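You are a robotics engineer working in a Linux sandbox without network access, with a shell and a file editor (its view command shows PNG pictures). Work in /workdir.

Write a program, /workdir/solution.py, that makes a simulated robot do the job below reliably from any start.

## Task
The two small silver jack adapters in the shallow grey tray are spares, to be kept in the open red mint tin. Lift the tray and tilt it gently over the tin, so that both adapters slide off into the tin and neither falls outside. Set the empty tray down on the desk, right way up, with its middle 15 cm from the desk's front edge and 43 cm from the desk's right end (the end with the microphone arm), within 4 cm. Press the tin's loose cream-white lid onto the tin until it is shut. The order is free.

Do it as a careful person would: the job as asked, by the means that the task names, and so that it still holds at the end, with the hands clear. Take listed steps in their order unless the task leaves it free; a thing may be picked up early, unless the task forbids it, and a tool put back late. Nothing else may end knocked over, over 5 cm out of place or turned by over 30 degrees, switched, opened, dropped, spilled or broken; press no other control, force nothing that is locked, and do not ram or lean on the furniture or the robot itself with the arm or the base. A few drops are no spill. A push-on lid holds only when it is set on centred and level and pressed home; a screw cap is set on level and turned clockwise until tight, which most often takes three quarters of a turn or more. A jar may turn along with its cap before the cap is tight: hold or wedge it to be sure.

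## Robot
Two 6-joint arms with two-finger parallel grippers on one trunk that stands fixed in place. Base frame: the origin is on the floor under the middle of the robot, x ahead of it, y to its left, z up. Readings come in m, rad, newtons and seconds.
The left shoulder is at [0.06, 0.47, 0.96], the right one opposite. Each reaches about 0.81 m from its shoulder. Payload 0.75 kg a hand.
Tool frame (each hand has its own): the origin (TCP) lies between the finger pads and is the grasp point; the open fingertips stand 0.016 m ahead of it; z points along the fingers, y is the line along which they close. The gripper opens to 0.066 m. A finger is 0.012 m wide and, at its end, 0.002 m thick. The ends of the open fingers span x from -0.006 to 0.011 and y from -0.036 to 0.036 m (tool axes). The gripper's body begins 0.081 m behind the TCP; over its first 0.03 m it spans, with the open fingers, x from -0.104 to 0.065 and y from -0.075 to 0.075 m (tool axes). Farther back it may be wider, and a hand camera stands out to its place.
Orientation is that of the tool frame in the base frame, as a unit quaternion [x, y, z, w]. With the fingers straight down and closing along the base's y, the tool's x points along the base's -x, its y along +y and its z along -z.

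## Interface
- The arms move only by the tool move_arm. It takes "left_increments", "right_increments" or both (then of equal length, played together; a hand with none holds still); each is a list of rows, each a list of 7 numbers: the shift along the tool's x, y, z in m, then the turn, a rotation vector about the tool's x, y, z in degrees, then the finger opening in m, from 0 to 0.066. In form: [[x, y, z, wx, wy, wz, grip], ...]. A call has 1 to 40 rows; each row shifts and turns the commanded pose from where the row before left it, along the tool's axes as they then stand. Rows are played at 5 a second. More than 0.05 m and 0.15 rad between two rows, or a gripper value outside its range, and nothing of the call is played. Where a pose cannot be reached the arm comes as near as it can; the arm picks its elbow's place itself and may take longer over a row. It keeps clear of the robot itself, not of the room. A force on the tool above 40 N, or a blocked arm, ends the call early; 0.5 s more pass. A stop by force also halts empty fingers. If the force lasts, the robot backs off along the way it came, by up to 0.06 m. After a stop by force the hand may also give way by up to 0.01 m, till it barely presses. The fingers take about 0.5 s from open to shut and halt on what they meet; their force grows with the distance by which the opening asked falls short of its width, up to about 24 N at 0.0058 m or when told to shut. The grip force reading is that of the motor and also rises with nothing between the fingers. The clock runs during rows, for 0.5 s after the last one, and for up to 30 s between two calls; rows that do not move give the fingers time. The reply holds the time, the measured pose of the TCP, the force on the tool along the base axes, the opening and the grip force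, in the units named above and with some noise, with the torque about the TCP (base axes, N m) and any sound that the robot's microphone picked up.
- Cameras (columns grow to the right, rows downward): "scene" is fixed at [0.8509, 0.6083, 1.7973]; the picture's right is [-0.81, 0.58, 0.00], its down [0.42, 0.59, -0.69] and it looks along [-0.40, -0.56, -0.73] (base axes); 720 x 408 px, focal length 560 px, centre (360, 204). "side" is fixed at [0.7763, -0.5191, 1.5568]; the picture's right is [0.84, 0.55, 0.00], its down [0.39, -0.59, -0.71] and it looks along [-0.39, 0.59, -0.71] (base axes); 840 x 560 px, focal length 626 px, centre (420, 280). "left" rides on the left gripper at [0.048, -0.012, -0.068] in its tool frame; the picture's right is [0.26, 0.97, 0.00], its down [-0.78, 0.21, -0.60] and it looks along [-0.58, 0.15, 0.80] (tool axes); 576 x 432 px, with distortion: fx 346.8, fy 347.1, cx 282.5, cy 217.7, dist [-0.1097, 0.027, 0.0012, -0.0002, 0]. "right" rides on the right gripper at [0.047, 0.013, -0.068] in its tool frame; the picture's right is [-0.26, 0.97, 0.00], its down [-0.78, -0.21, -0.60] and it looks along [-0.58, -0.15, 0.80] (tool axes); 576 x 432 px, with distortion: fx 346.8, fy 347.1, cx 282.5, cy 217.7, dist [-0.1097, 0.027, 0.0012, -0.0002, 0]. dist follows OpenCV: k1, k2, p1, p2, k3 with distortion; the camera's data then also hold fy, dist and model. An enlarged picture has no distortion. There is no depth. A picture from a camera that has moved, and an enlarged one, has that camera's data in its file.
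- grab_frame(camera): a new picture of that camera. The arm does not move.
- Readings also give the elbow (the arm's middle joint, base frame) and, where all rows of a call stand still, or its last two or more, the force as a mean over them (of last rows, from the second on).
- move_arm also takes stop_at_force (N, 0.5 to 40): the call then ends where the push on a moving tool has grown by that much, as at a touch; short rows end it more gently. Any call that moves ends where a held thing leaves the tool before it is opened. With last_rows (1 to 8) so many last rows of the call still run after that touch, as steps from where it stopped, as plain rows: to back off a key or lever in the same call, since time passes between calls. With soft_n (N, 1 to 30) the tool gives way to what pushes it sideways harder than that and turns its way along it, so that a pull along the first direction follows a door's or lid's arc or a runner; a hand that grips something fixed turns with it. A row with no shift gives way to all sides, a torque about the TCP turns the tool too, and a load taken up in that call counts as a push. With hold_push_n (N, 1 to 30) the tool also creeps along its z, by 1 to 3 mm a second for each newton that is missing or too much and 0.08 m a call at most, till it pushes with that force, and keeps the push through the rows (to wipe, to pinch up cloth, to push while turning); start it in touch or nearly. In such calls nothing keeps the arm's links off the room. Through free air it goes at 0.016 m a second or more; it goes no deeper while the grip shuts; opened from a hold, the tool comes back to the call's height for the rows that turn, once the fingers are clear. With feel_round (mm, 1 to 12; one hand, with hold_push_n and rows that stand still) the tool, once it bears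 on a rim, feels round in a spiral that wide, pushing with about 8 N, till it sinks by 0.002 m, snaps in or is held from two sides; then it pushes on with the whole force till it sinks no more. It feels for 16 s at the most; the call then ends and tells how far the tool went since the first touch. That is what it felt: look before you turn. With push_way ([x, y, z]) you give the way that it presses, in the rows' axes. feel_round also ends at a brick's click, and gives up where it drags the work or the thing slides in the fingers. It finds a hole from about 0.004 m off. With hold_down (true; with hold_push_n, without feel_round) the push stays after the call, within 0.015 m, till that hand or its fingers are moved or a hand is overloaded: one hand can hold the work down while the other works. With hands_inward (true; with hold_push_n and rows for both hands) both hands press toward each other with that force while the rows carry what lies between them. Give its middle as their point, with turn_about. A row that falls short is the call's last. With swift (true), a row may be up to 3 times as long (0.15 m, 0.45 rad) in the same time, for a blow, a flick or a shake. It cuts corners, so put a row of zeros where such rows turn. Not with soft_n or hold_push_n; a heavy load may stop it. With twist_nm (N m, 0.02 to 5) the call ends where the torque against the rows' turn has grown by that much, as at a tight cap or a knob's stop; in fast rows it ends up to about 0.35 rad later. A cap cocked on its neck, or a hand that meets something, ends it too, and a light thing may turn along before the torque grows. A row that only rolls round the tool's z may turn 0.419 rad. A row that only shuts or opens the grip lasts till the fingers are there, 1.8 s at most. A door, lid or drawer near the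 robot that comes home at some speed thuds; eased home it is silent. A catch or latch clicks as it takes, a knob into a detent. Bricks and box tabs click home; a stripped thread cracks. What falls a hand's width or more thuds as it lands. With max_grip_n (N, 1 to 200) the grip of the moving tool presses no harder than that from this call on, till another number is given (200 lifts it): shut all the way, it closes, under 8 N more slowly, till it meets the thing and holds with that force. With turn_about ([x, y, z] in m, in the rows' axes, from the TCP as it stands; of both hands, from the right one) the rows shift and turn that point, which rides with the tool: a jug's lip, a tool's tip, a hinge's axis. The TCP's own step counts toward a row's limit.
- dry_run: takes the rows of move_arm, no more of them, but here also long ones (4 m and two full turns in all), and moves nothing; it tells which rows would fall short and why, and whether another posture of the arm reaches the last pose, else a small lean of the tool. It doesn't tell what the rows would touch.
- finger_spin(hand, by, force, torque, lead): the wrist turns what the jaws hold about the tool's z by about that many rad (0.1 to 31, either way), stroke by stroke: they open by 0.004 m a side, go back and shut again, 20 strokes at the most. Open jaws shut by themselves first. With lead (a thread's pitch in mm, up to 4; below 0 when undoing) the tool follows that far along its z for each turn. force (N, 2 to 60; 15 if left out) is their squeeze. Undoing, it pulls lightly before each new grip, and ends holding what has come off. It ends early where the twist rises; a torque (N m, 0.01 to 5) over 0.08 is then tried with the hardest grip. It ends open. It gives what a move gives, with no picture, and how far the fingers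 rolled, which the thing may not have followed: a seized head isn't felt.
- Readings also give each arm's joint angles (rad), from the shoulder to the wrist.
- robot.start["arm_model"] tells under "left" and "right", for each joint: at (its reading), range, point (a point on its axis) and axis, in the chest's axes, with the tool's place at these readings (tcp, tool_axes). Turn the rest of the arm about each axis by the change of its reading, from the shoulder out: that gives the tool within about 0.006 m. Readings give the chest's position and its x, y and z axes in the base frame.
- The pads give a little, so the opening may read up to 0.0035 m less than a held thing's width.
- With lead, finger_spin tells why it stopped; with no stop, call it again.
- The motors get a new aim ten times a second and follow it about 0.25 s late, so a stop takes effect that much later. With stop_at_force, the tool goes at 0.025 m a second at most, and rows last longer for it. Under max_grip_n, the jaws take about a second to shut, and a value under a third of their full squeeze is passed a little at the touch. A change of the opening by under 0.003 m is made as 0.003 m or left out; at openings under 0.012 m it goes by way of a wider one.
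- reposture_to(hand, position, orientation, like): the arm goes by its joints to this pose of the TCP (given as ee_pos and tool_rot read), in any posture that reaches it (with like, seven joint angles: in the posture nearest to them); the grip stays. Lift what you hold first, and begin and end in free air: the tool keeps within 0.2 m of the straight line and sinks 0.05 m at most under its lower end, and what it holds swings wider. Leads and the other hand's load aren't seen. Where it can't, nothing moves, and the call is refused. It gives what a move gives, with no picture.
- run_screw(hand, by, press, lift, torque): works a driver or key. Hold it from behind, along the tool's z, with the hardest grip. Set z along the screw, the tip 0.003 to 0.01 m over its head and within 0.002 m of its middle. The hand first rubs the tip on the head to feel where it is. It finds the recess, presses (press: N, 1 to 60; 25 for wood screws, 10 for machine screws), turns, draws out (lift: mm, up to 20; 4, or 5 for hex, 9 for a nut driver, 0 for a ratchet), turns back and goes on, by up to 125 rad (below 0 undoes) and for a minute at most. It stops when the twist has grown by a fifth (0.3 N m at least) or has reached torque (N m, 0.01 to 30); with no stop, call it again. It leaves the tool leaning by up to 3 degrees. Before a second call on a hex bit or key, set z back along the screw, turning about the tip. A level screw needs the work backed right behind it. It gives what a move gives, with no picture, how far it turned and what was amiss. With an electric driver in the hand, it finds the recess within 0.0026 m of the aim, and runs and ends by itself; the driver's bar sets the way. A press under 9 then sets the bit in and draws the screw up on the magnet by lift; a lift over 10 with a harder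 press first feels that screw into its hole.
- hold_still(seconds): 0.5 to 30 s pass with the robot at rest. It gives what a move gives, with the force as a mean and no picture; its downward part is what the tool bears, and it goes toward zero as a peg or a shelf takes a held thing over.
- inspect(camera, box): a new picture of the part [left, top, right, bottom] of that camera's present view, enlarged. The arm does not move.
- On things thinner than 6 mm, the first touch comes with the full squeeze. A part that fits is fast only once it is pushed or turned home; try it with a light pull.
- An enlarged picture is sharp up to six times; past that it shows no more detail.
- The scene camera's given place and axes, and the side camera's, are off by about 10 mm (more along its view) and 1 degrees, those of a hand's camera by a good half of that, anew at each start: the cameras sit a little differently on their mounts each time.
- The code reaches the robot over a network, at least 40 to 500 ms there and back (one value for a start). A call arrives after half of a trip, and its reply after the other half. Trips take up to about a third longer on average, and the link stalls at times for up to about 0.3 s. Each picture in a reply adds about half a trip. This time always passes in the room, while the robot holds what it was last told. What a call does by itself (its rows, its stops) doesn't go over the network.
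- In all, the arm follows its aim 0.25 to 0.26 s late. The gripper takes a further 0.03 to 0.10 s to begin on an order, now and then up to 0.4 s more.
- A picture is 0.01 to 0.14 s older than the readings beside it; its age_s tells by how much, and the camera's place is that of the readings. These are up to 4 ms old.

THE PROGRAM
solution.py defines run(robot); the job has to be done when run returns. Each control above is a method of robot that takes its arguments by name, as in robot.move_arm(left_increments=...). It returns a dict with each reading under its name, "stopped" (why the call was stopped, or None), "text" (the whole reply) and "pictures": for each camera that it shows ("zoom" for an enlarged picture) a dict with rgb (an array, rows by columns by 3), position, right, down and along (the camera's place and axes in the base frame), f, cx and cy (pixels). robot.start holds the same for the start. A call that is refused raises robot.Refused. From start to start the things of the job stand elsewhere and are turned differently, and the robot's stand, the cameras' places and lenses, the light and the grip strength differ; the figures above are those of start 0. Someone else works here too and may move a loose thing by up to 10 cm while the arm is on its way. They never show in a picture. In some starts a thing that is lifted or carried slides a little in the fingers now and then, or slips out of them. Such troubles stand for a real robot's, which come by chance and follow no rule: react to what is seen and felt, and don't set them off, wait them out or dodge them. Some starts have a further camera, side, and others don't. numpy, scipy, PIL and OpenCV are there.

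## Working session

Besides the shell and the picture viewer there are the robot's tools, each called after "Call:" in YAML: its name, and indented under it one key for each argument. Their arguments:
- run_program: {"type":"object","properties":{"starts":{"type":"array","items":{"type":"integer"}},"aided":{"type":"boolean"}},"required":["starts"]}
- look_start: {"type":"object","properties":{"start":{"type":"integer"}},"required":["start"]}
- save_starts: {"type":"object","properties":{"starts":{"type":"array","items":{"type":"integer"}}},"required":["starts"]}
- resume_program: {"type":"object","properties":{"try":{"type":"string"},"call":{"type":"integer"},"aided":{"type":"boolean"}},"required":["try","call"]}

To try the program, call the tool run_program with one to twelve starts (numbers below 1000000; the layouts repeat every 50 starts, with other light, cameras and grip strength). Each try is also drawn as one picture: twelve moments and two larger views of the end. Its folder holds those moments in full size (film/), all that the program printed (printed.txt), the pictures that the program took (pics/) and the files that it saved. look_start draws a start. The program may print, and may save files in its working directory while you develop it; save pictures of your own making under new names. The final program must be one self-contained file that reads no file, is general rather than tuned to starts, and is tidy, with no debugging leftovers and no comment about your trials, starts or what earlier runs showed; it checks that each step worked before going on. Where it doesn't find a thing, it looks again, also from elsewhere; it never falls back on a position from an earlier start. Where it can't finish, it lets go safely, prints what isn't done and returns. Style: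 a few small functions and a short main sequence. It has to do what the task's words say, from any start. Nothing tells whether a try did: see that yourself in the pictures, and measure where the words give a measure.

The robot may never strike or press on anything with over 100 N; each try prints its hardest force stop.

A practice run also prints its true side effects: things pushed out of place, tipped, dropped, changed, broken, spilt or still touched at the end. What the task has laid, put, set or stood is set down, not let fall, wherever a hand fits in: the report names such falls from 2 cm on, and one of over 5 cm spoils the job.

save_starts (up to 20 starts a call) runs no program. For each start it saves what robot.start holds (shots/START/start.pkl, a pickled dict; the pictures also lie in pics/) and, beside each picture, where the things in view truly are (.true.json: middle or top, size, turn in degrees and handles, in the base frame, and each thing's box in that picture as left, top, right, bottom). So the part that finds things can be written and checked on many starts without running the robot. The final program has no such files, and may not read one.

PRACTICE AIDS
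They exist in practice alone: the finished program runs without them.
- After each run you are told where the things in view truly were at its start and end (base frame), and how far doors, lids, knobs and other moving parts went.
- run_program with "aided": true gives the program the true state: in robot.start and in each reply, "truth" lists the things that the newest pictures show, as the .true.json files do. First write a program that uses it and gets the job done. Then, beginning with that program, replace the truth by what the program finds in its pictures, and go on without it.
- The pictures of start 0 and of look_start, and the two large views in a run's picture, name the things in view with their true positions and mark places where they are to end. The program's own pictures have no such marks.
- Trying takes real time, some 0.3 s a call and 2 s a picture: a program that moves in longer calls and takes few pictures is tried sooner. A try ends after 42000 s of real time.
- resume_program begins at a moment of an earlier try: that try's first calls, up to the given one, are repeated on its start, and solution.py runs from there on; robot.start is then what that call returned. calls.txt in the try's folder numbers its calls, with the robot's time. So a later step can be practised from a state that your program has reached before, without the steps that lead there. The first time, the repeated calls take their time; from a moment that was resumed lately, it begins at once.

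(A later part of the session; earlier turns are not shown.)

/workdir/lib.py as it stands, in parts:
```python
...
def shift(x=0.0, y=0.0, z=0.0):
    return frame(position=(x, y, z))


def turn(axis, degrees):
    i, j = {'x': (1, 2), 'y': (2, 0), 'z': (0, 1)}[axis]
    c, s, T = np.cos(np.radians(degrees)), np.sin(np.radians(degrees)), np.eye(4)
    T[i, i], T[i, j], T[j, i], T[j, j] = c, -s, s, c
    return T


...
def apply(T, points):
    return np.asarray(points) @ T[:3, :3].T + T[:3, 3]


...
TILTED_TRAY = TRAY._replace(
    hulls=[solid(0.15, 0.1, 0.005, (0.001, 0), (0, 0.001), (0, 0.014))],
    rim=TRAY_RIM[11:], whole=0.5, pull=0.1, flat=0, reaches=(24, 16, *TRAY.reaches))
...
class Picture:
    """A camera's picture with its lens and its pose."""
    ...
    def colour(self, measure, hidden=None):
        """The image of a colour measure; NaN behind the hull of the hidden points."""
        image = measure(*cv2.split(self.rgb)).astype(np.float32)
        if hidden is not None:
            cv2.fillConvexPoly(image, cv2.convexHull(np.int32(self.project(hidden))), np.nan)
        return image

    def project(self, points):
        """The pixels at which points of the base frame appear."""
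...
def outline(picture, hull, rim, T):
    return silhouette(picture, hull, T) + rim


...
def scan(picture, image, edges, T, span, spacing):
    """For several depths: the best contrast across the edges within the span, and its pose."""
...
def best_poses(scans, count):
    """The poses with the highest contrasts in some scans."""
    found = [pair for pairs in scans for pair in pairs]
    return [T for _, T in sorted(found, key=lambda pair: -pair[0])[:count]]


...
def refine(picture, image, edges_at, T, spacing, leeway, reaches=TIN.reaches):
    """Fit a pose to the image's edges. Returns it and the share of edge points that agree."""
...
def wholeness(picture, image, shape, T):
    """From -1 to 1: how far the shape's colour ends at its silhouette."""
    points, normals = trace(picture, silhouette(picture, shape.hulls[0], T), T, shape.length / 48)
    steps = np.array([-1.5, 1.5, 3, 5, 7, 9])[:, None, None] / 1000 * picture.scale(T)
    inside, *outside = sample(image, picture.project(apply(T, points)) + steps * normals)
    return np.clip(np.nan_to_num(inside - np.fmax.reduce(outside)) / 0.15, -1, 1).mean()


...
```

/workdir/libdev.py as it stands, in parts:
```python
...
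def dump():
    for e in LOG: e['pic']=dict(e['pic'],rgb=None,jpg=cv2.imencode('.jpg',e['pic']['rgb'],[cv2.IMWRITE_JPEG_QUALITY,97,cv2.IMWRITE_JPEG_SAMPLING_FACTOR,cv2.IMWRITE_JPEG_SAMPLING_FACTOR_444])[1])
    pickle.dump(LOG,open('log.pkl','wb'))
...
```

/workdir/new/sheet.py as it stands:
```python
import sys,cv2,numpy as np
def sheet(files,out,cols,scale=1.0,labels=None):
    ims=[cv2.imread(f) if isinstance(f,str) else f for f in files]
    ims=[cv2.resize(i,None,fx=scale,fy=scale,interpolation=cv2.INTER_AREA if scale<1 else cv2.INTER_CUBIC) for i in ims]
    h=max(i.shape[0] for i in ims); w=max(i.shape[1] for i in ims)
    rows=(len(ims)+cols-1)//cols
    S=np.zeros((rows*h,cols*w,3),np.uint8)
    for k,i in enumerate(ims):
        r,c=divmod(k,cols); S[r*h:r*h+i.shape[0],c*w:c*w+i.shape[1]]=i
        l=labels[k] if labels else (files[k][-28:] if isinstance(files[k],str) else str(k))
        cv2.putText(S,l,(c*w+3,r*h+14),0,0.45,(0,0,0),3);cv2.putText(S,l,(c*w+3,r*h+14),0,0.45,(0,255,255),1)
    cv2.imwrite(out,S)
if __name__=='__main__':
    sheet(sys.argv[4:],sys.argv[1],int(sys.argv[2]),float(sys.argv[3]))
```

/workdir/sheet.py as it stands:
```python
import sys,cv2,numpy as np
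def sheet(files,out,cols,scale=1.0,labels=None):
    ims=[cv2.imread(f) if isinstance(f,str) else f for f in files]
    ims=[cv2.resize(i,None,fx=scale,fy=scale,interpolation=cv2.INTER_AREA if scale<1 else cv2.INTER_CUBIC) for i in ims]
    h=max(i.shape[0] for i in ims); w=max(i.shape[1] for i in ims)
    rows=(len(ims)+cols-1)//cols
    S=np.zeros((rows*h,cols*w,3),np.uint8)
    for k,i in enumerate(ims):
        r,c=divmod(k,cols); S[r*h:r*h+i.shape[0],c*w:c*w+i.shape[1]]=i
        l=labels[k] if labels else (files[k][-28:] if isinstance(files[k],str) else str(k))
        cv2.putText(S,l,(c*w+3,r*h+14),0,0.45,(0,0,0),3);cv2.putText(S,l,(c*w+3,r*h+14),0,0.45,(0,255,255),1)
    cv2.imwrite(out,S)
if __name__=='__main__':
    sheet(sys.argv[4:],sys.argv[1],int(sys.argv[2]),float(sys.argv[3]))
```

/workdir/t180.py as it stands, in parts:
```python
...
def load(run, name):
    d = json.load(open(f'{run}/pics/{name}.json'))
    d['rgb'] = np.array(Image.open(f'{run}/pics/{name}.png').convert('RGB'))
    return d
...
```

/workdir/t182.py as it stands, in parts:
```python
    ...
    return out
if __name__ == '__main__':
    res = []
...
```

```bash
cd /workdir && grep -v "bar none" runs/086_start200/trace.txt | cut -c1-200 | head -150
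```

```text
2 #0 cal 0.99 0,4,1
4 #1 cal 0.63 13,14,-16
6 #2 cal 0.85 2,3,16
9 #3 search tray 0.80 484,-171,779/3,-2,90 G 12,0,-21 E -15,9,-21/0
14 #4 view_desk tray 0.69 536,-143,815/-5,-0,89 G -21,-12,15 E 35,37,15/-1
15 view_desk TROUBLE the tray is not seen at the height of the desk
19 #5 view_desk tray 0.57 550,-148,810/1,-5,95 G -10,-13,10 E 50,32,10/5
20 #6 view_desk tray 0.24 421,-269,793/2,-1,91 G -7,-3,-7 E -79,-89,-7/1
21 #7 view_desk tray 0.12 543,-285,800/3,0,3 G -7,8,0 E 43,-106,0/-87
22 #8 view_desk tray 0.44 519,-158,821/-2,-2,92 G 35,12,21 E 19,21,21/2
22 view_desk TROUBLE the tray is not seen standing near its place
26 #9 view_desk tray 0.72 525,-162,826/-3,-2,91 G -34,-27,26 E 25,18,26/1
27 DESK (23, 0.21, 0.65, 0.013) tray rel 162,552,0/0,0,90 true 160,550
30 #11 examine tray 0.71 502,-177,798/1,-3,88 G -4,-6,-2 E 2,3,-2/-2
31 #12 marks 6,-16
31 TRAY miss False true 160,550
36 #13 view_desk tray 0.58 548,-148,810/2,-5,95 G -11,-13,10 E 48,31,10/5
37 #14 view_desk tray 0.16 423,-299,791/1,-0,90 G -4,-32,-9 E -77,-119,-9/0
38 #15 view_desk tray 0.08 572,-281,798/0,0,3 G -2,10,-2 E 72,-101,-2/-87
39 #16 view_desk tray 0.73 525,-160,825/-3,-1,91 G 23,17,25 E 25,19,25/1
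40 DESK (29, 0.25, 0.65, 0.013) tray rel 160,552,0/0,0,90 true 160,550
44 #18 search lid 1.00 495,98,783/0,-0,89 G 17,-1,-17 E -5,-2,-17/-1
45 #19 below True
48 #20 search tin 0.88 621,42,782/1,-1,92 G 17,0,-18 E -2,-2,-18/-1
51 #21 examine lid 0.97 501,100,794/0,0,90 G 6,-1,-6 E 1,-0,-6/0
51 ==== STEP survey True [('tin', '623,44,800', 93), ('lid', '500,100,800', -90)]
55 #22 examine tray 0.73 502,-177,799/1,-3,88 G -6,-5,-1 E 2,3,-1/-2
56 #23 marks 7,-11
56 TRAY miss 115,42,0/0,0,23 true 160,550
59 #24 examine tray 0.72 502,-176,799/1,-3,88 G -3,-6,-1 E 2,3,-1/-2
61 #25 take tray 0.77 499,-179,792/1,-3,89 G -3,-2,-6 E -1,1,-8/-1
71 touch right 2,1,-8 7
72 grip right 0.0023
72 took tray right lean 20 to 492,-299,800/0,0,65
77 STOP right elbow 83 stopped in row 5 (right hand): the held thing left the tool; the commanded pose 
77 move TROUBLE the right arm has stopped in row 5 (right hand): the held thing left the tool; the commanded pose is now the measured one
84 #26 examine tray 0.61 505,-208,800/1,-3,83 G -6,-6,-0 E 5,3,-0/-1
85 #27 marks 14,-8
85 TRAY miss 88,27,0/0,0,18 true 160,519
88 #28 examine tray 0.74 503,-208,799/1,-3,83 G -2,-6,-1 E 3,3,-2/-1
90 #29 take tray 0.82 499,-210,792/1,-3,83 G -4,-2,-7 E -1,1,-8/-1
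100 touch right 2,1,-8 9
101 grip right 0.0023
101 took tray right lean 20 to 492,-299,800/0,0,65
112 touch right 1,1,3 9
118 #30 examine tray 0.74 499,-293,798/2,-3,65 G -5,-6,-2 E 3,3,-2/-2
119 #31 marks 18,-5
119 TRAY miss 8,-4,0/0,0,0 true 156,434
124 #32 examine tin 0.89 627,42,795/-0,-0,-87 G -15,6,-5 E 4,-2,-5/-0
126 #33 take tin 0.91 630,51,796/-1,0,-87 G 3,8,1 E 8,7,-4/-0
129 #34 close_in tin 0.79 627,52,797/-1,1,-87 G -3,1,1 E 4,8,-3/-0
136 grip left 0.0019
136 took tin left lean 50 to 430,-0,800/0,0,-95
147 touch left 2,-0,5 10
153 #35 examine tin 0.92 424,-7,794/-0,-1,-106 G -6,11,-6 E 2,-2,-6/1
157 #36 pour tin 0.95 422,4,799/3,-2,72 G -12,-9,-1 E 2,7,-2/-1
160 #37 examine tray 0.73 499,-293,798/2,-3,65 G -3,-6,-2 E 3,3,-2/-2
162 #38 take tray 0.49 505,-292,788/2,-3,65 G 6,1,-10 E 9,3,-12/-2
171 touch right 1,1,0 8
172 grip right 0.0023
172 took tray right lean 25 to 466,-19,947/-65,0,74
175 #39 watch_tin tin 0.99 423,-18,802/-0,2,72 G -7,23,2 E 1,-11,2/-1
186 #40 watch_tin tin 0.92 423,-17,802/-1,2,72 G -4,20,2 E 1,-11,2/-1
187 POUR 65 68 tin 422,-5 lip -0,-2 gap 38 ad ['-16,-8,119', '16,-12,124']
188 #41 tilt_tray tilted 0.54 467,-49,943/-67,4,73 G 9,-11,-4 E 14,-34,-11/-0
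192 #42 watch_tin tin 0.90 423,-18,802/-1,2,72 G -4,19,2 E 1,-11,2/-1
193 POUR 65 67 tin 422,-5 lip 7,10 gap 44 ad ['-8,4,125', '24,0,130']
194 #43 tilt_tray tilted 0.56 458,-38,950/-69,2,72 G -1,2,2 E 14,-33,-10/-1
198 #44 watch_tin tin 0.91 423,-18,802/-1,2,72 G -3,19,2 E 1,-12,2/-1
199 POUR 70 70 tin 422,-5 lip 5,10 gap 38 ad ['-9,3,118', '22,0,123']
200 #45 tilt_tray tilted 0.57 456,-39,942/-69,3,72 G -0,-1,-3 E 14,-33,-12/-1
204 #46 watch_tin tin 0.90 423,-18,802/-1,2,72 G -7,22,2 E 1,-12,2/-1
205 POUR 78 79 tin 422,-5 lip 8,10 gap 35 ad ['-7,4,114', '26,2,120']
206 #47 tilt_tray tilted 0.51 453,-42,937/-81,3,72 G 2,-5,-4 E 16,-41,-17/-1
211 #48 watch_tin tin 0.92 423,-18,802/-0,2,72 G -4,19,2 E 1,-12,2/-1
212 POUR 78 78 tin 422,-5 lip 14,13 gap 45 ad ['1,8,123', '32,6,130']
213 #49 tilt_tray tilted 0.49 454,-36,948/-73,0,73 G 2,1,4 E 18,-41,-15/-1
214 SOUND heard: thud, thud
217 #50 watch_tin tin 0.78 423,-18,802/-0,2,72 G -4,16,2 E 1,-12,2/-1
218 POUR 86 91 tin 422,-5 lip 13,13 gap 31 ad ['-1,8,108', '-89,214,-750']
219 #51 tilt_tray tilted 0.54 447,-36,949/-94,1,74 G 2,-0,11 E 22,-43,-3/0
224 #52 watch_tin tin 0.64 423,-18,802/-1,2,72 G 2,4,2 E 1,-12,2/-1
225 POUR 86 83 tin 422,-5 lip 13,21 gap 21 ad ['-2,15,99', '-89,214,-750']
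226 #53 tilt_tray tilted 0.44 447,-33,935/-82,2,74 G 2,3,0 E 22,-41,-5/2
230 #54 watch_tin tin 0.79 427,-11,797/0,1,73 G -3,14,-3 E 5,-6,-3/-0
231 POUR 93 94 tin 422,-5 lip 11,19 gap 21 ad ['-3,15,98', '-89,214,-750']
232 #55 tilt_tray tilted 0.56 450,-23,939/-95,1,71 G 5,8,5 E 33,-31,-3/1
236 #56 watch_tin tin 0.72 427,-11,797/0,-1,-107 G -3,11,-3 E 5,-6,-3/-0
237 POUR 93 92 tin 422,-5 lip 2,24 gap 15 ad ['-12,18,92', '-89,214,-750']
238 #57 tilt_tray tilted 0.55 442,-31,932/-95,1,72 G -2,-1,1 E 31,-31,-4/0
242 #58 watch_tin tin 0.71 426,-11,797/0,-1,-107 G -1,8,-3 E 4,-6,-3/-0
243 POUR 100 98 tin 422,-5 lip 5,23 gap 17 ad ['-10,19,94', '-89,214,-750']
244 #59 tilt_tray tilted 0.51 434,-25,935/-101,1,72 G -4,3,0 E 26,-29,-3/-1
248 #60 watch_tin tin 0.72 427,-11,797/-0,1,73 G -0,8,-3 E 5,-6,-3/0
249 POUR 107 105 tin 422,-5 lip 11,19 gap 13 ad ['-3,15,91', '-89,214,-750']
250 #61 tilt_tray tilted 0.65 428,-7,931/-104,1,76 G -8,14,-0 E 19,-18,-4/2
254 #62 watch_tin tin 0.96 427,-11,797/0,1,73 G -6,14,-3 E 5,-6,-3/0
255 POUR 107 108 tin 422,-5 lip 2,5 gap 17 ad ['-12,3,96', '-89,214,-750']
256 #63 tilt_tray tilted 0.73 424,-7,938/-106,0,72 G -12,12,3 E 8,-6,-1/1
260 #64 watch_tin tin 0.93 427,-12,796/0,1,73 G -6,16,-4 E 5,-7,-4/0
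261 POUR 107 109 tin 422,-5 lip -7,-10 gap 9 ad ['-22,-13,88', '-89,214,-750']
262 #65 tilt_tray tilted 0.76 436,-22,929/-107,2,73 G 0,-1,-1 E 9,-8,-2/1
266 #66 watch_tin tin 0.93 427,-12,797/0,1,73 G -6,13,-3 E 5,-6,-3/-0
267 POUR 114 116 tin 422,-5 lip 1,-10 gap 13 ad ['7,-2,8', '-89,214,-750']
268 #67 tilt_tray tilted 0.79 434,-12,932/-114,0,73 G 0,1,-0 E 9,-7,-2/1
272 #68 watch_tin tin 0.94 427,-12,797/0,0,73 G -6,13,-3 E 5,-6,-3/0
273 POUR 120 122 tin 422,-5 lip 3,-8 gap 15 ad ['7,-2,8', '-89,214,-750']
274 #69 tilt_tray tilted 0.77 427,-9,933/-121,1,73 G -1,1,0 E 9,-8,-2/1
288 touch right 0,0,4 9
295 #70 examine tray 0.69 495,-289,799/1,-3,67 G -4,-5,-1 E 3,2,-1/-2
296 #71 marks None
296 TRAY miss 10,1,0/0,0,2 true 152,438
300 #72 look_into_tin tin 0.99 423,-2,803/-1,1,-109 G -1,5,3 E 2,3,3/-2
301 #73 rings False
304 #74 look_into_tin tin 0.98 422,-0,803/-2,1,-109 G -1,1,0 E 1,4,3/-2
305 #75 rings True
306 ==== STEP fill_tin True [('tin', '422,-5,800', 73), ('lid', '500,100,800', -90)]
309 #76 examine tray 0.70 495,-290,798/2,-3,67 G -3,-6,-2 E 3,2,-2/-2
310 #77 marks None
310 TRAY miss 10,1,0/0,0,2 true 152,438
310 ==== STEP place_tray True [('tin', '422,-5,800', 73), ('lid', '500,100,800', -90)]
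315 #78 examine tin 0.92 423,-7,794/0,0,73 G -3,6,-6 E 2,-2,-6/0
318 #79 examine lid 0.96 501,100,795/0,0,90 G 6,-3,-5 E 1,0,-5/0
320 #80 take lid 0.94 502,95,799/0,3,90 G 1,-5,5 E 2,-5,-1/0
330 touch left 0,0,1 15
331 grip left 0.0519
331 took lid left lean 30 to 423,-7,895/0,0,73
336 #81 set_lid lid 0.74 503,96,827/0,2,90 G 1,2,-0 E 2,-3,1/0
340 #82 set_lid lid 0.81 427,4,893/0,-1,73 G -0,0,0 E -0,-3,2/-1
341 #83 set_lid tin 0.86 420,-10,799/0,2,72 G -3,-3,-2 E -1,-4,-1/-1
346 #84 set_lid lid 0.82 421,-7,883/1,2,72 G -0,-0,0 E 0,-3,2/-1
347 #85 set_lid tin 0.89 421,-10,801/0,2,73 G 1,-0,3 E -1,-4,1/-0
354 SOUND heard: snap
357 touch left 1,-2,0 9
362 LIDON 0,0,70/0,0,2
373 touch left 0,-1,-6 10
376 press None
378 ==== STEP shut_tin True [('tin', '421,-2,800', 72), ('lid', '421,-2,870', -107)]
381 #86 examine lid 0.95 420,-3,864/0,0,73 G 5,-5,-6 E -1,-1,-6/0
384 #87 examine lid 0.95 420,-3,864/0,0,73 G 6,-6,-6 E -1,-1,-6/0
386 #88 take lid 0.84 423,-9,873/0,-2,-107 G 3,-6,9 E 2,-7,3/0
391 #89 close_in lid 0.80 423,-9,873/0,-2,-107 G 0,0,-0 E 2,-6,3/0
396 grip left 0.0519
396 took lid left lean 50 to 627,42,870/0,0,-67
411 touch left -0,-0,-2 9
413 ANCHOR left 620,58,876 0,-1,4 move
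419 #90 examine lid 0.18 601,54,873/0,1,108 G -5,6,3 E -12,7,3/-15
420 #91 examine lid 0.59 674,-18,858/3,2,99 G 21,-25,-12 E 62,-65,-12/-24
421 #92 examine lid 0.19 533,26,878/-0,0,51 G 32,-13,8 E -80,-21,8/-72
422 #93 examine lid 0.91 612,48,866/-1,-0,-58 G -15,6,-4 E -1,1,-4/-1
```

View /workdir/runs/086_start200/film.png

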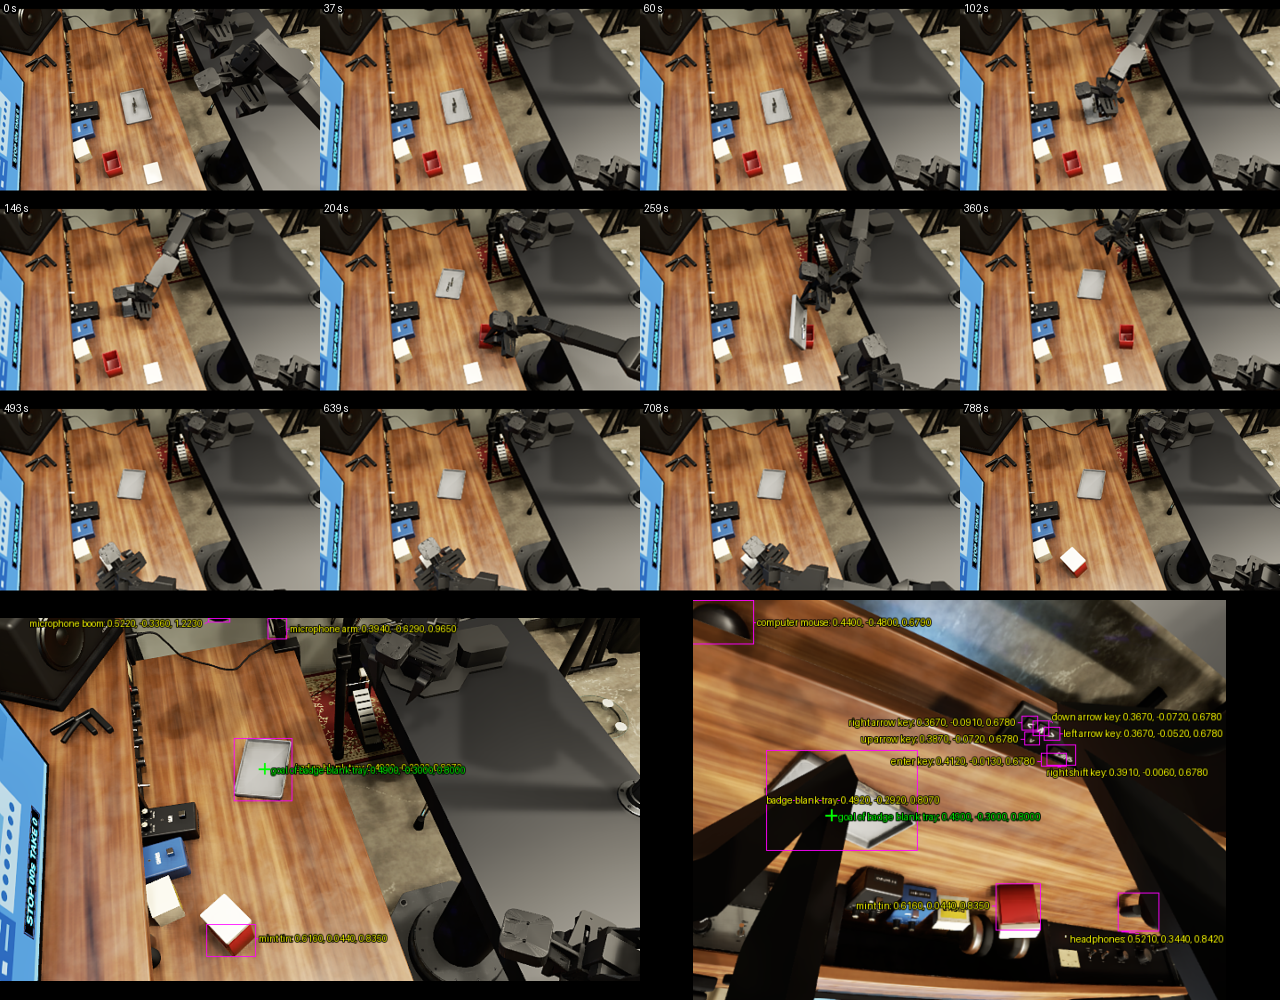

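```bash
cd /workdir && cat showlog.py; cat pours.py; grep -l "tilted" t1[0-7]*.py | tr '\n' ' '
```

```text
from core import *
from sheet import sheet
import sys,glob
d=sorted(glob.glob('runs/*'+sys.argv[1]))[-1];L=pickle.load(open(d+'/log.pkl','rb'));idx=[int(i) for i in sys.argv[2:]] or range(len(L))
sheet([draw(View(L[i]['pic']),[(L[i]['name'],L[i]['T'],L[i]['info'])],1,False) for i in idx],'v/a.png',4,0.75,[f"{i} {L[i]['h']} {L[i]['name']}" for i in idx])
import sys,glob,re
for f in sorted(sum([glob.glob(f'runs/{p}/trace.txt') for p in sys.argv[1:]],[])):
    rows=[l for l in open(f) if ' POUR ' in l];out=[]
    for l in rows:
        m=re.search(r'POUR (\d+) (\S+) tin (\S+) lip (\S+),(\S+) gap (\S+) ad (.*)',l);ad=[list(map(int,a.split(','))) for a in eval(m[7])]
        up=[a for a in ad if a[2]>60]
        if int(m[1])>=86: out.append(f"{m[1]}:g{m[6]},y{m[5]}"+('['+'/'.join(str(a[0]) for a in sorted(up,key=lambda a:-a[2]))+']' if up else ''))
    print(f[5:-10],' '.join(out))
t106.py t16.py 
```

```bash
cd /workdir && cat t106.py; cat > t186.py <<'EOF'
import sys, pickle, numpy as np, cv2
from PIL import Image
from lib import *
def pic(e):
    p=Picture(dict(e['pic'],rgb=cv2.imdecode(e['pic']['jpg'],1))); p.pose=e['pose']; return p
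def draw(e,poses,shape=TILTED_TRAY,size=(576,432)):
    p=pic(e); im=np.uint8(p.rgb).copy()
    for T,col in poses:
        for a,b in outline(p,shape.hulls[0],shape.rim,T):
            A,B=p.project(apply(T,[a,b])); cv2.line(im,tuple(np.int32(A*16)),tuple(np.int32(B*16)),col,1,cv2.LINE_AA,4)
    return cv2.resize(im,size,interpolation=cv2.INTER_AREA)
def sheet(ims,f,n=3):
    ims=ims+[ims[0]*0]*(-len(ims)%n)
    Image.fromarray(np.vstack([np.hstack(ims[i:i+n]) for i in range(0,len(ims),n)])).save(f)
if __name__=='__main__':
    L=pickle.load(open(f'runs/{sys.argv[1]}/log.pkl','rb')); ims=[]
    for i in map(int,sys.argv[2:]):
        e=L[i]; im=draw(e,[(e['guess'],(0,128,255)),(e['T'],(0,255,0))]); cv2.putText(im,'%d %.2f'%(i,e['seen']),(5,20),0,.7,(255,255,0),2); ims.append(im)
    sheet(ims,'v/a.png')
EOF
python3 t186.py 086_start200 41 43 47 51 55 59 61 63 65
```

```text
import sys;sys.path.insert(0,'/tmp')
import oldlib as O, lib as N, numpy as np
from show import logs
L=logs('049_start61')[0][1];k=0;worst=0
names={'tin':'TIN','lid':'LID','tray':'TRAY','tilted':'TILTED_TRAY'}
for e in L[::3]:
    if 'guess' not in e: continue
    out=[]
    for M in (O,N):
        p=M.Picture(e['pic']);p.pose=e['pose'];s=getattr(M,names[e['shape']])
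        T,q=M.fit(p,s,e['guess'],e['span'],e['turns'],'x' if e['shape']=='tilted' else 'z',e['sway'],e['hidden'])
        sp=M.spots(p,s,e['guess'],0.14) if e['shape']!='tilted' else []
        out.append(np.array([T,*sp]))
    worst=max(worst,np.abs(out[0]-out[1]).max());k+=1
print(k,worst)
```

View /workdir/v/a.png

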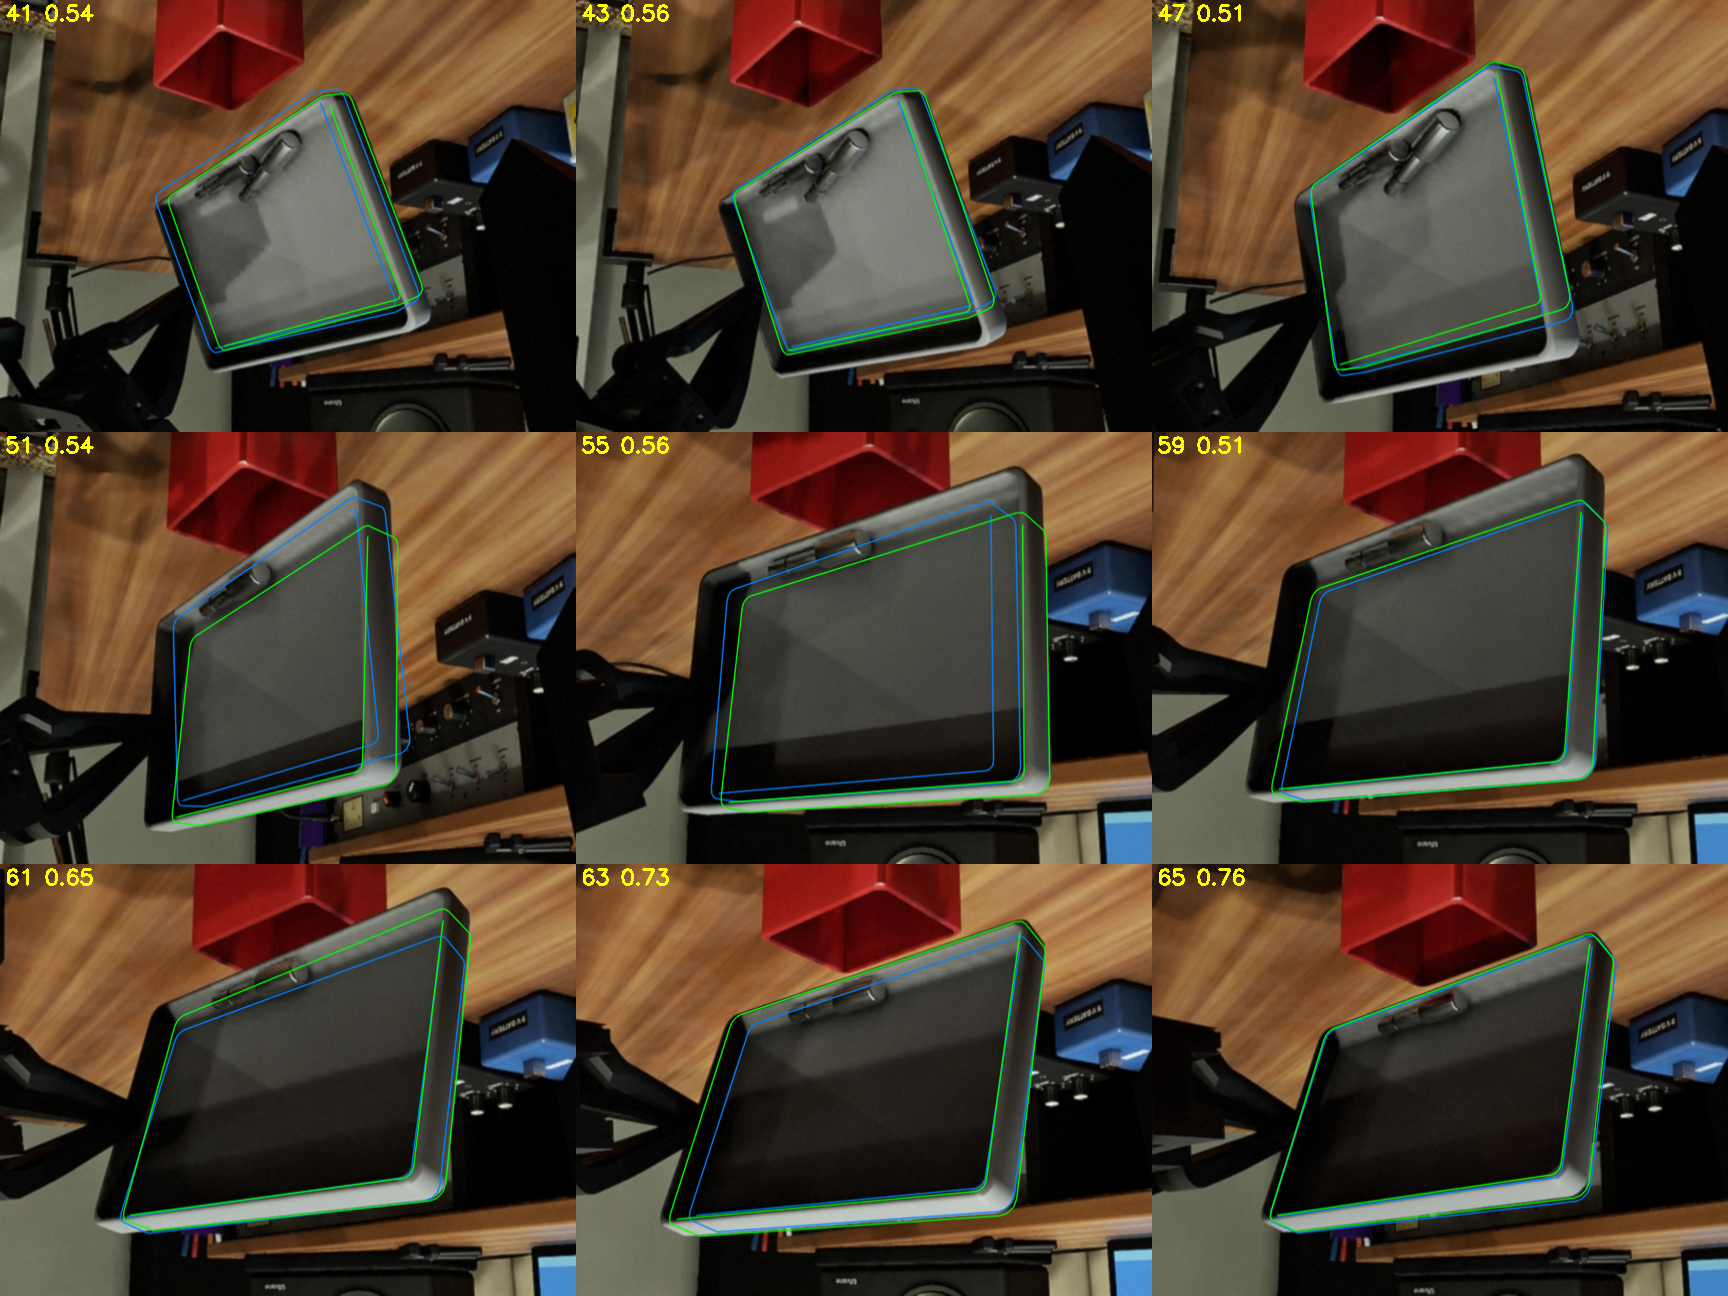

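```bash
cd /workdir && cat > t187.py <<'EOF'
import glob, pickle, numpy as np, cv2
from lib import *
D=[]
for f in sorted(glob.glob('runs/0[5678]*/log.pkl')):
    try: L=pickle.load(open(f,'rb'))
    except Exception as ex: print(f,ex); continue
    tin=None
    for i,e in enumerate(L):
        if e.get('shape')=='tin' and e['tag'] in('watch_tin','tilt_tray'): tin=e
        if e.get('shape')=='tilted' and tin is not None and 'jpg' in e['pic'] and 'badge blank tray' in e['truth'] and 'mint tin' in e['truth']:
            t=e['truth']['badge blank tray']
            if t['tilt']<40: continue
            off=apply(tin['T'],(0,0,0.035))-e['truth']['mint tin']['centre']
            D.append(dict(run=f.split('/')[1],i=i,pic=e['pic'],pose=e['pose'],T=e['T'],guess=e['guess'],span=e['span'],seen=e['seen'],
                          centre=np.array(t['centre'])+off,tilt=t['tilt'],tin=tin['T'],off=off))
pickle.dump(D,open('tilted.pkl','wb'))
import itertools
print(len(D))
for r,g in itertools.groupby(D,lambda d:d['run']):
    g=list(g); er=[norm(apply(d['T'],(0,0,.007))-d['centre'])*1000 for d in g]
    if max(er)>11: print(r,' '.join('%d(%d)'%(x,d['seen']*100) for x,d in zip(er,g)))
print(len({d['run'] for d in D}))
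er=np.array([norm(apply(d['T'],(0,0,.007))-d['centre'])*1000 for d in D]); print(np.percentile(er,[50,90,95,99]))
EOF
python3 t187.py; ls -la tilted.pkl
```

```text
1390
050_start66 16(61) 17(73) 17(63) 17(72) 17(71) 16(74) 16(74) 12(79) 11(77) 13(76) 14(73) 10(80) 11(76)
050_start71 9(67) 11(69) 9(66) 10(77) 9(74) 9(81) 8(78) 7(80) 7(81) 7(77)
050_start75 12(59) 9(53) 9(56) 12(70) 12(65) 11(75) 11(75) 7(80) 6(82) 5(75)
050_start78 10(74) 12(62) 10(63) 8(71) 9(73) 7(79) 6(77) 6(81) 6(80) 8(77)
050_start79 16(66) 12(67) 16(66) 14(72) 9(77) 11(77) 9(73) 8(74) 6(82) 5(78) 4(78)
050_start80 10(65) 10(63) 11(67) 12(70) 8(73) 8(78) 6(75) 5(73) 5(76) 4(73)
050_start81 11(64) 15(61) 13(60) 14(73) 15(73) 13(78) 12(77) 11(80) 9(84) 9(78)
057_start104 13(78) 13(71) 13(74) 10(69) 10(76) 9(72) 10(71) 9(68) 8(71) 6(77) 5(77)
057_start75 11(60) 9(54) 9(56) 14(67) 14(67) 12(75) 10(73) 6(78) 6(83) 5(77)
057_start79 14(68) 12(64) 15(68) 13(73) 16(72) 9(71) 11(75) 7(74) 8(78) 7(75) 8(71) 7(80) 6(80) 5(70)
057_start82 18(66) 19(60) 19(64) 17(74) 16(76) 14(78) 14(78) 14(81) 12(86) 12(80)
057_start83 9(72) 7(77) 7(76) 6(79) 11(76) 6(75) 5(81) 4(77) 6(77) 6(79) 9(81)
057_start87 4(68) 4(68) 12(65) 4(68) 13(65) 4(69) 7(73) 3(75) 10(74) 2(76) 3(79) 2(75) 2(75) 2(79) 2(76)
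060_start102 7(63) 11(74) 11(76) 13(70) 11(76) 7(71) 7(69) 12(66) 14(67) 8(79) 8(78)
060_start104 14(77) 13(74) 12(76) 10(74) 10(78) 10(74) 8(72) 9(67) 6(72) 6(78) 5(78)
060_start110 13(62) 13(66) 14(67) 14(61) 13(67) 7(78) 8(72) 6(79) 7(79) 9(74)
060_start111 19(77) 17(78) 16(74) 15(78) 16(77) 16(77) 16(73) 14(78) 13(70) 13(74)
061_start100 21(50) 4(52) 6(55) 5(57) 7(61) 9(70) 6(68) 6(62) 5(74) 3(76) 3(78)
061_start112 5(70) 5(70) 5(64) 6(76) 4(79) 4(81) 6(81) 6(84) 5(80) 11(81) 10(79)
061_start114 8(62) 8(61) 7(61) 14(68) 14(70) 10(70) 8(81) 5(69) 6(81) 6(86) 5(81)
061_start118 10(60) 13(58) 11(63) 12(74) 11(77) 9(72) 9(76) 9(82) 8(85) 8(79)
061_start119 13(67) 13(61) 11(59) 12(75) 12(70) 8(73) 8(78) 7(77) 5(74) 4(80) 4(78)
061_start121 11(67) 11(71) 10(66) 10(76) 8(75) 9(80) 9(75) 8(75) 7(82) 8(78)
061_start122 5(55) 4(61) 4(58) 6(70) 11(67) 3(71) 2(74) 3(76) 4(78) 4(74)
062_start123 8(69) 9(58) 8(58) 8(76) 13(76) 9(72) 7(72) 6(81) 6(87) 4(78)
062_start125 13(55) 11(56) 10(53) 14(64) 14(64) 15(69) 10(75) 12(73) 7(83) 7(76)
062_start126 4(62) 5(63) 3(60) 13(70) 2(69) 2(68) 4(71) 2(77) 2(82) 1(83) 2(78)
062_start128 10(71) 10(65) 10(68) 10(76) 11(75) 8(80) 8(80) 8(83) 7(85) 8(80)
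062_start129 14(61) 13(54) 19(65) 15(57) 11(66) 14(66) 11(72) 11(72) 11(69) 11(79) 8(73) 8(78) 8(81) 8(82) 6(75)
062_start130 10(66) 12(63) 15(70) 18(71) 8(75) 7(73) 6(73) 6(81) 6(79)
062_start131 12(73) 13(71) 14(75) 13(77) 11(78) 12(77) 12(77) 11(76) 10(78) 11(76)
062_start132 20(78) 20(73) 20(71) 18(75) 17(77) 16(82) 16(81) 15(79) 12(85) 13(81)
063_start125 13(56) 12(53) 14(69) 14(65) 13(74) 12(73) 9(79) 7(83) 7(78)
063_start152 12(70) 12(74) 12(72) 11(74) 11(81) 7(75) 10(73) 9(72) 6(82) 8(75)
063_start154 15(78) 13(79) 14(78) 13(74) 10(75) 10(75) 10(73) 10(75) 10(67) 8(69) 5(75) 5(71)
064_start160 12(78) 11(79) 11(80) 10(74) 8(77) 15(63) 16(65) 13(76) 9(79) 10(76)
064_start161 18(72) 16(69) 16(71) 14(75) 15(76) 13(75) 15(80) 14(77) 13(76) 12(78) 11(77)
064_start164 10(64) 11(61) 11(56) 10(60) 10(70) 8(78) 8(78) 6(81) 6(84) 6(81)
074_start229 14(75) 13(69) 11(65) 13(73) 9(73) 10(75) 14(74) 5(70) 8(73) 7(79) 5(81) 5(76)
074_start28 11(73) 12(62) 11(64) 11(73) 12(73) 7(78) 7(78) 7(82) 7(83) 8(81)
075_start104 14(79) 15(67) 14(77) 12(71) 13(73) 10(75) 11(75) 10(75) 8(70) 7(71) 9(72) 8(80) 8(78)
075_start178 11(72) 10(58) 9(58) 11(74) 10(71) 8(76) 7(78) 8(80) 6(82) 7(80)
075_start41 14(69) 15(69) 15(68) 16(66) 15(74) 10(79) 9(73) 10(74) 9(82) 8(78)
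076_start302 12(79) 12(80) 12(78) 11(77) 10(78) 8(79) 9(74) 10(70) 12(78) 14(78)
076_start310 12(77) 11(81) 12(76) 10(75) 8(79) 7(71) 12(74) 8(78) 11(75)
076_start314 11(62) 10(58) 14(61) 13(55) 14(63) 12(70) 9(75) 9(75) 7(78) 8(83) 6(80)
076_start319 13(60) 12(60) 11(57) 11(72) 11(71) 10(77) 6(77) 7(81) 5(80) 3(77)
082_start0 30(53) 6(55) 5(56) 4(57) 9(62) 7(56) 4(69) 7(73) 5(74) 3(77) 4(76) 4(76)
082_start132 20(77) 19(74) 19(65) 17(77) 16(75) 15(80) 14(79) 14(82) 13(81) 13(78)
082_start302 11(79) 11(82) 11(82) 10(78) 10(78) 9(76) 11(71) 13(68) 11(71) 13(74)
082_start314 8(58) 9(56) 8(57) 10(63) 17(64) 12(67) 13(70) 9(80) 10(71) 7(76) 8(79) 7(82) 7(79)
082_start66 9(60) 16(70) 17(63) 17(71) 17(69) 16(74) 15(75) 10(76) 11(71) 15(67) 11(75) 10(77) 11(75)
086_start200 29(54) 27(56) 28(57) 37(51) 37(48) 37(53) 36(44) 37(56) 36(54) 31(51) 18(64) 3(73) 3(76) 4(79) 4(77)
086_start345 8(60) 10(62) 10(63) 10(71) 11(74) 9(80) 7(78) 3(79) 5(86) 3(77)
131
[ 6.82679802 13.28750699 15.30480929 20.36942389]
-rw-r--r-- 1 agent agent 161024125 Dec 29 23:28 tilted.pkl
```

```bash
cd /workdir && cat > t188.py <<'EOF'
import pickle, numpy as np, cv2, sys
from lib import *
from t186 import pic, draw, sheet
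D=pickle.load(open('tilted.pkl','rb'))
S=[d for d in D if d['run']=='086_start200'][:11]+[d for d in D if d['run'] in('082_start0','061_start100') and d['seen']<.54 ][:3]
shape=TILTED_TRAY
for d in S:
    p=pic(d); image=p.colour(shape.colour); edges_at=partial(outline,p,shape.hulls[0],shape.rim)
    G=shift(*(d['centre']-apply(d['T'],(0,0,.007))))@d['T']
    R=[]
    for T in (d['T'],G):
        T,seen=refine(p,image,edges_at,T,shape.length/48,(0.03,0.03,0.03,.08,.08,.08),shape.reaches if T is G else (3,))
        R.append('err %2d seen %.2f whole %.2f pull %.2f'%(1000*norm(apply(T,(0,0,.007))-d['centre']),seen,wholeness(p,image,shape,T),0.1*(norm((T-d['guess'])[:3,3])/d['span'])**2))
    print(d['run'],d['i'],d['tilt'],' | '.join(R))
ims=[]
for d in (S[0],S[3],S[7]):
    p=pic(d)
    for m in (greyness,lambda r,g,b:(np.minimum(r,b)+4)/(np.maximum(r,b)+8)):
        ims.append(cv2.resize(np.dstack([np.uint8(np.clip(p.colour(m),0,1)*255)]*3),(576,432),interpolation=cv2.INTER_AREA))
sheet(ims[::2]+ims[1::2],'v/a.png')
EOF
python3 t188.py
```

```text
086_start200 41 68 err 29 seen 0.55 whole 0.73 pull 0.03 | err  5 seen 0.62 whole 0.59 pull 0.04
086_start200 43 67 err 27 seen 0.57 whole 0.73 pull 0.00 | err  5 seen 0.69 whole 0.62 pull 0.14
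086_start200 45 70 err 28 seen 0.58 whole 0.77 pull 0.00 | err  5 seen 0.65 whole 0.67 pull 0.11
086_start200 47 79 err 37 seen 0.51 whole 0.70 pull 0.02 | err  6 seen 0.68 whole 0.68 pull 0.62
086_start200 49 78 err 36 seen 0.49 whole 0.76 pull 0.01 | err  4 seen 0.74 whole 0.63 pull 0.84
086_start200 51 91 err 37 seen 0.54 whole 0.49 pull 0.06 | err  3 seen 0.79 whole 0.69 pull 0.75
086_start200 53 83 err 36 seen 0.45 whole 0.46 pull 0.00 | err  4 seen 0.75 whole 0.68 pull 0.74
086_start200 55 94 err 38 seen 0.56 whole 0.46 pull 0.04 | err  2 seen 0.74 whole 0.59 pull 0.73
086_start200 57 92 err 36 seen 0.54 whole 0.49 pull 0.00 | err  4 seen 0.74 whole 0.66 pull 0.66
086_start200 59 98 err 31 seen 0.51 whole 0.32 pull 0.01 | err  2 seen 0.74 whole 0.55 pull 0.60
086_start200 61 105 err 18 seen 0.65 whole 0.34 pull 0.11 | err  4 seen 0.74 whole 0.54 pull 0.40
061_start100 98 67 err 21 seen 0.51 whole 0.48 pull 0.05 | err  5 seen 0.52 whole 0.30 pull 0.07
061_start100 100 54 err  4 seen 0.51 whole 0.65 pull 0.06 | err  4 seen 0.51 whole 0.66 pull 0.06
082_start0 28 69 err 30 seen 0.54 whole 0.72 pull 0.03 | err  4 seen 0.60 whole 0.61 pull 0.07
```

View /workdir/v/a.png

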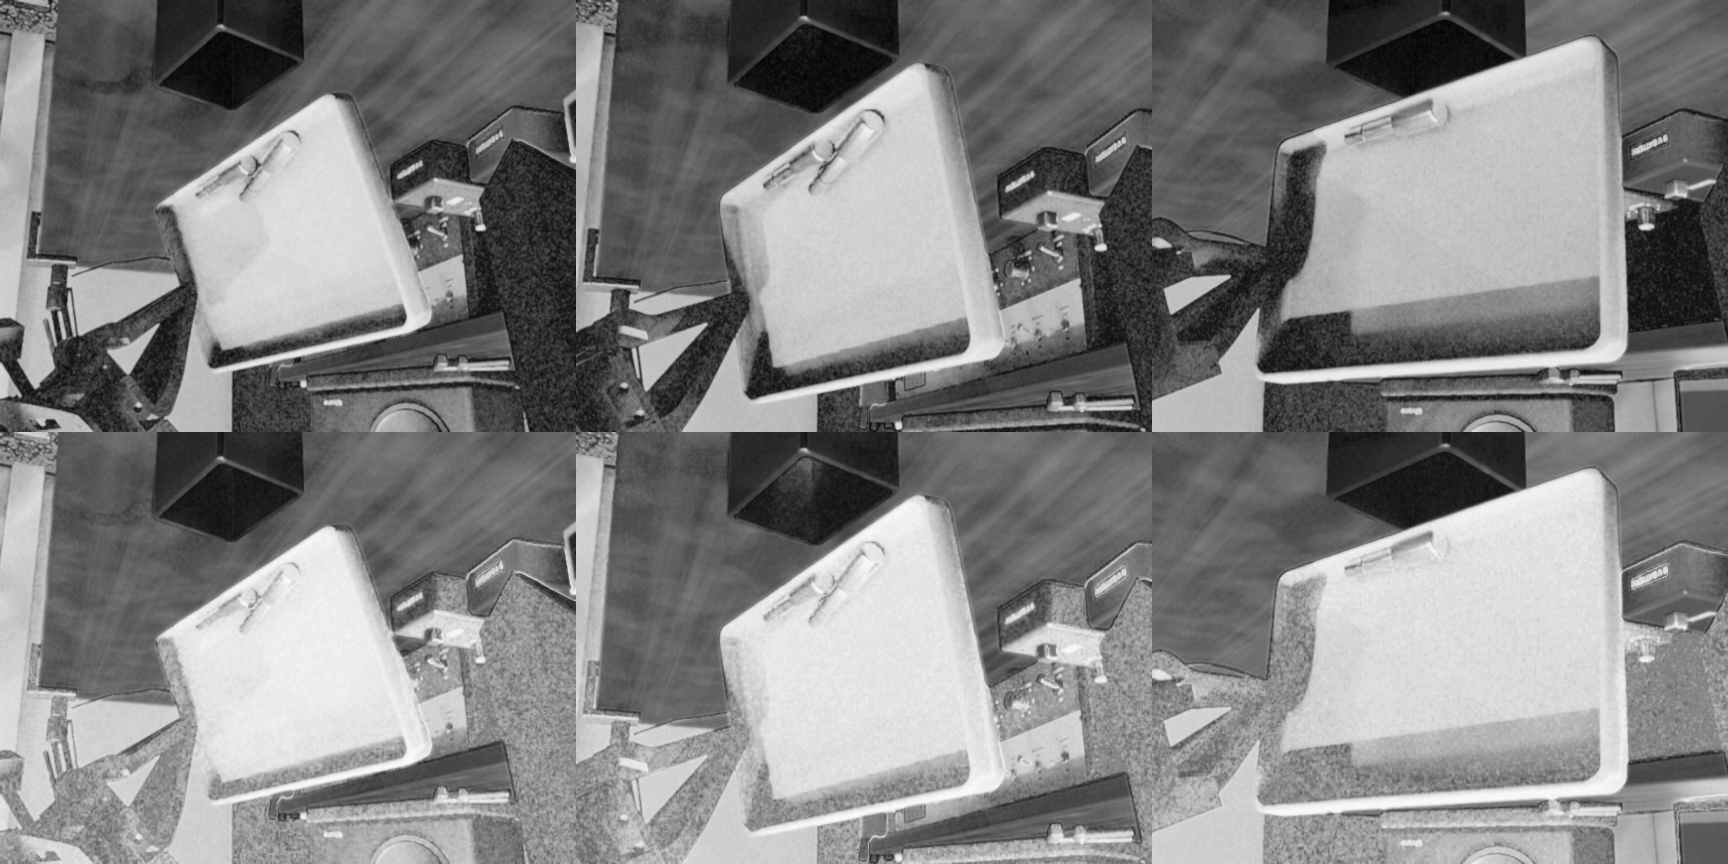

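```bash
cd /workdir && cat > t189.py <<'EOF'
import os; os.environ['OMP_NUM_THREADS']='1'; os.environ['OPENBLAS_NUM_THREADS']='1'
import pickle, numpy as np, cv2, sys, itertools
cv2.setNumThreads(1)
from lib import *
from t186 import pic
from multiprocessing import Pool
D=pickle.load(open('tilted.pkl','rb'))
rng=np.random.default_rng(0); S=[]
for r,g in itertools.groupby(D,lambda d:d['run']):
    g=list(g); E=np.array([apply(d['T'],(0,0,.007))-d['centre'] for d in g])
    m=np.median(E[-4:] if r=='086_start200' else E,0)
    for d in g: d['ref']=d['centre']+m
    hard=r.endswith(('start0','start100','start200','start150','start50'))
    S+=[dict(d,first=k==0) for k,d in enumerate(g) if hard or k==0 or k==rng.integers(1,len(g))]
M={'1/15':greyness,'3/10':lambda r,g,b:(np.minimum(r,b)+3)/(np.maximum(r,b)+10),'4/8':lambda r,g,b:(np.minimum(r,b)+4)/(np.maximum(r,b)+8)}
shape=TILTED_TRAY
def cand(p,image,guess,span):
    edges_at=partial(outline,p,shape.hulls[0],shape.rim); sp=shape.length/12
    scans=(scan(p,image,edges_at(T),T,span,sp) for T in (guess@turn('x',a) for a in (-10,0,10,20)))
    return [refine(p,image,edges_at,T,sp/4,(0.03,0.03,0.03,.08,.08,.08),shape.reaches) for T in best_poses(scans,16)]
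def job(k):
    d=S[k]; p=pic(d); out={}
    for n,m in M.items():
        image=p.colour(m); C=cand(p,image,d['guess'],0.03)
        out[n]=[(T,seen,wholeness(p,image,shape,T),wholeness(p,p.colour(M['4/8']),shape,T) if n=='1/15' else 0) for T,seen in C]
    return dict(run=d['run'],i=d['i'],first=d['first'],ref=d['ref'],guess=d['guess'],tilt=d['tilt'],cam=d['pose'],out=out)
if __name__=='__main__':
    print(len(S),flush=True)
    with Pool(2) as P: R=P.map(job,range(len(S)),4)
    pickle.dump(R,open('tiltc.pkl','wb'))
EOF
time python3 t189.py
```

```text
326
real	3m26.165s
user	6m44.868s
sys	0m0.913s
```

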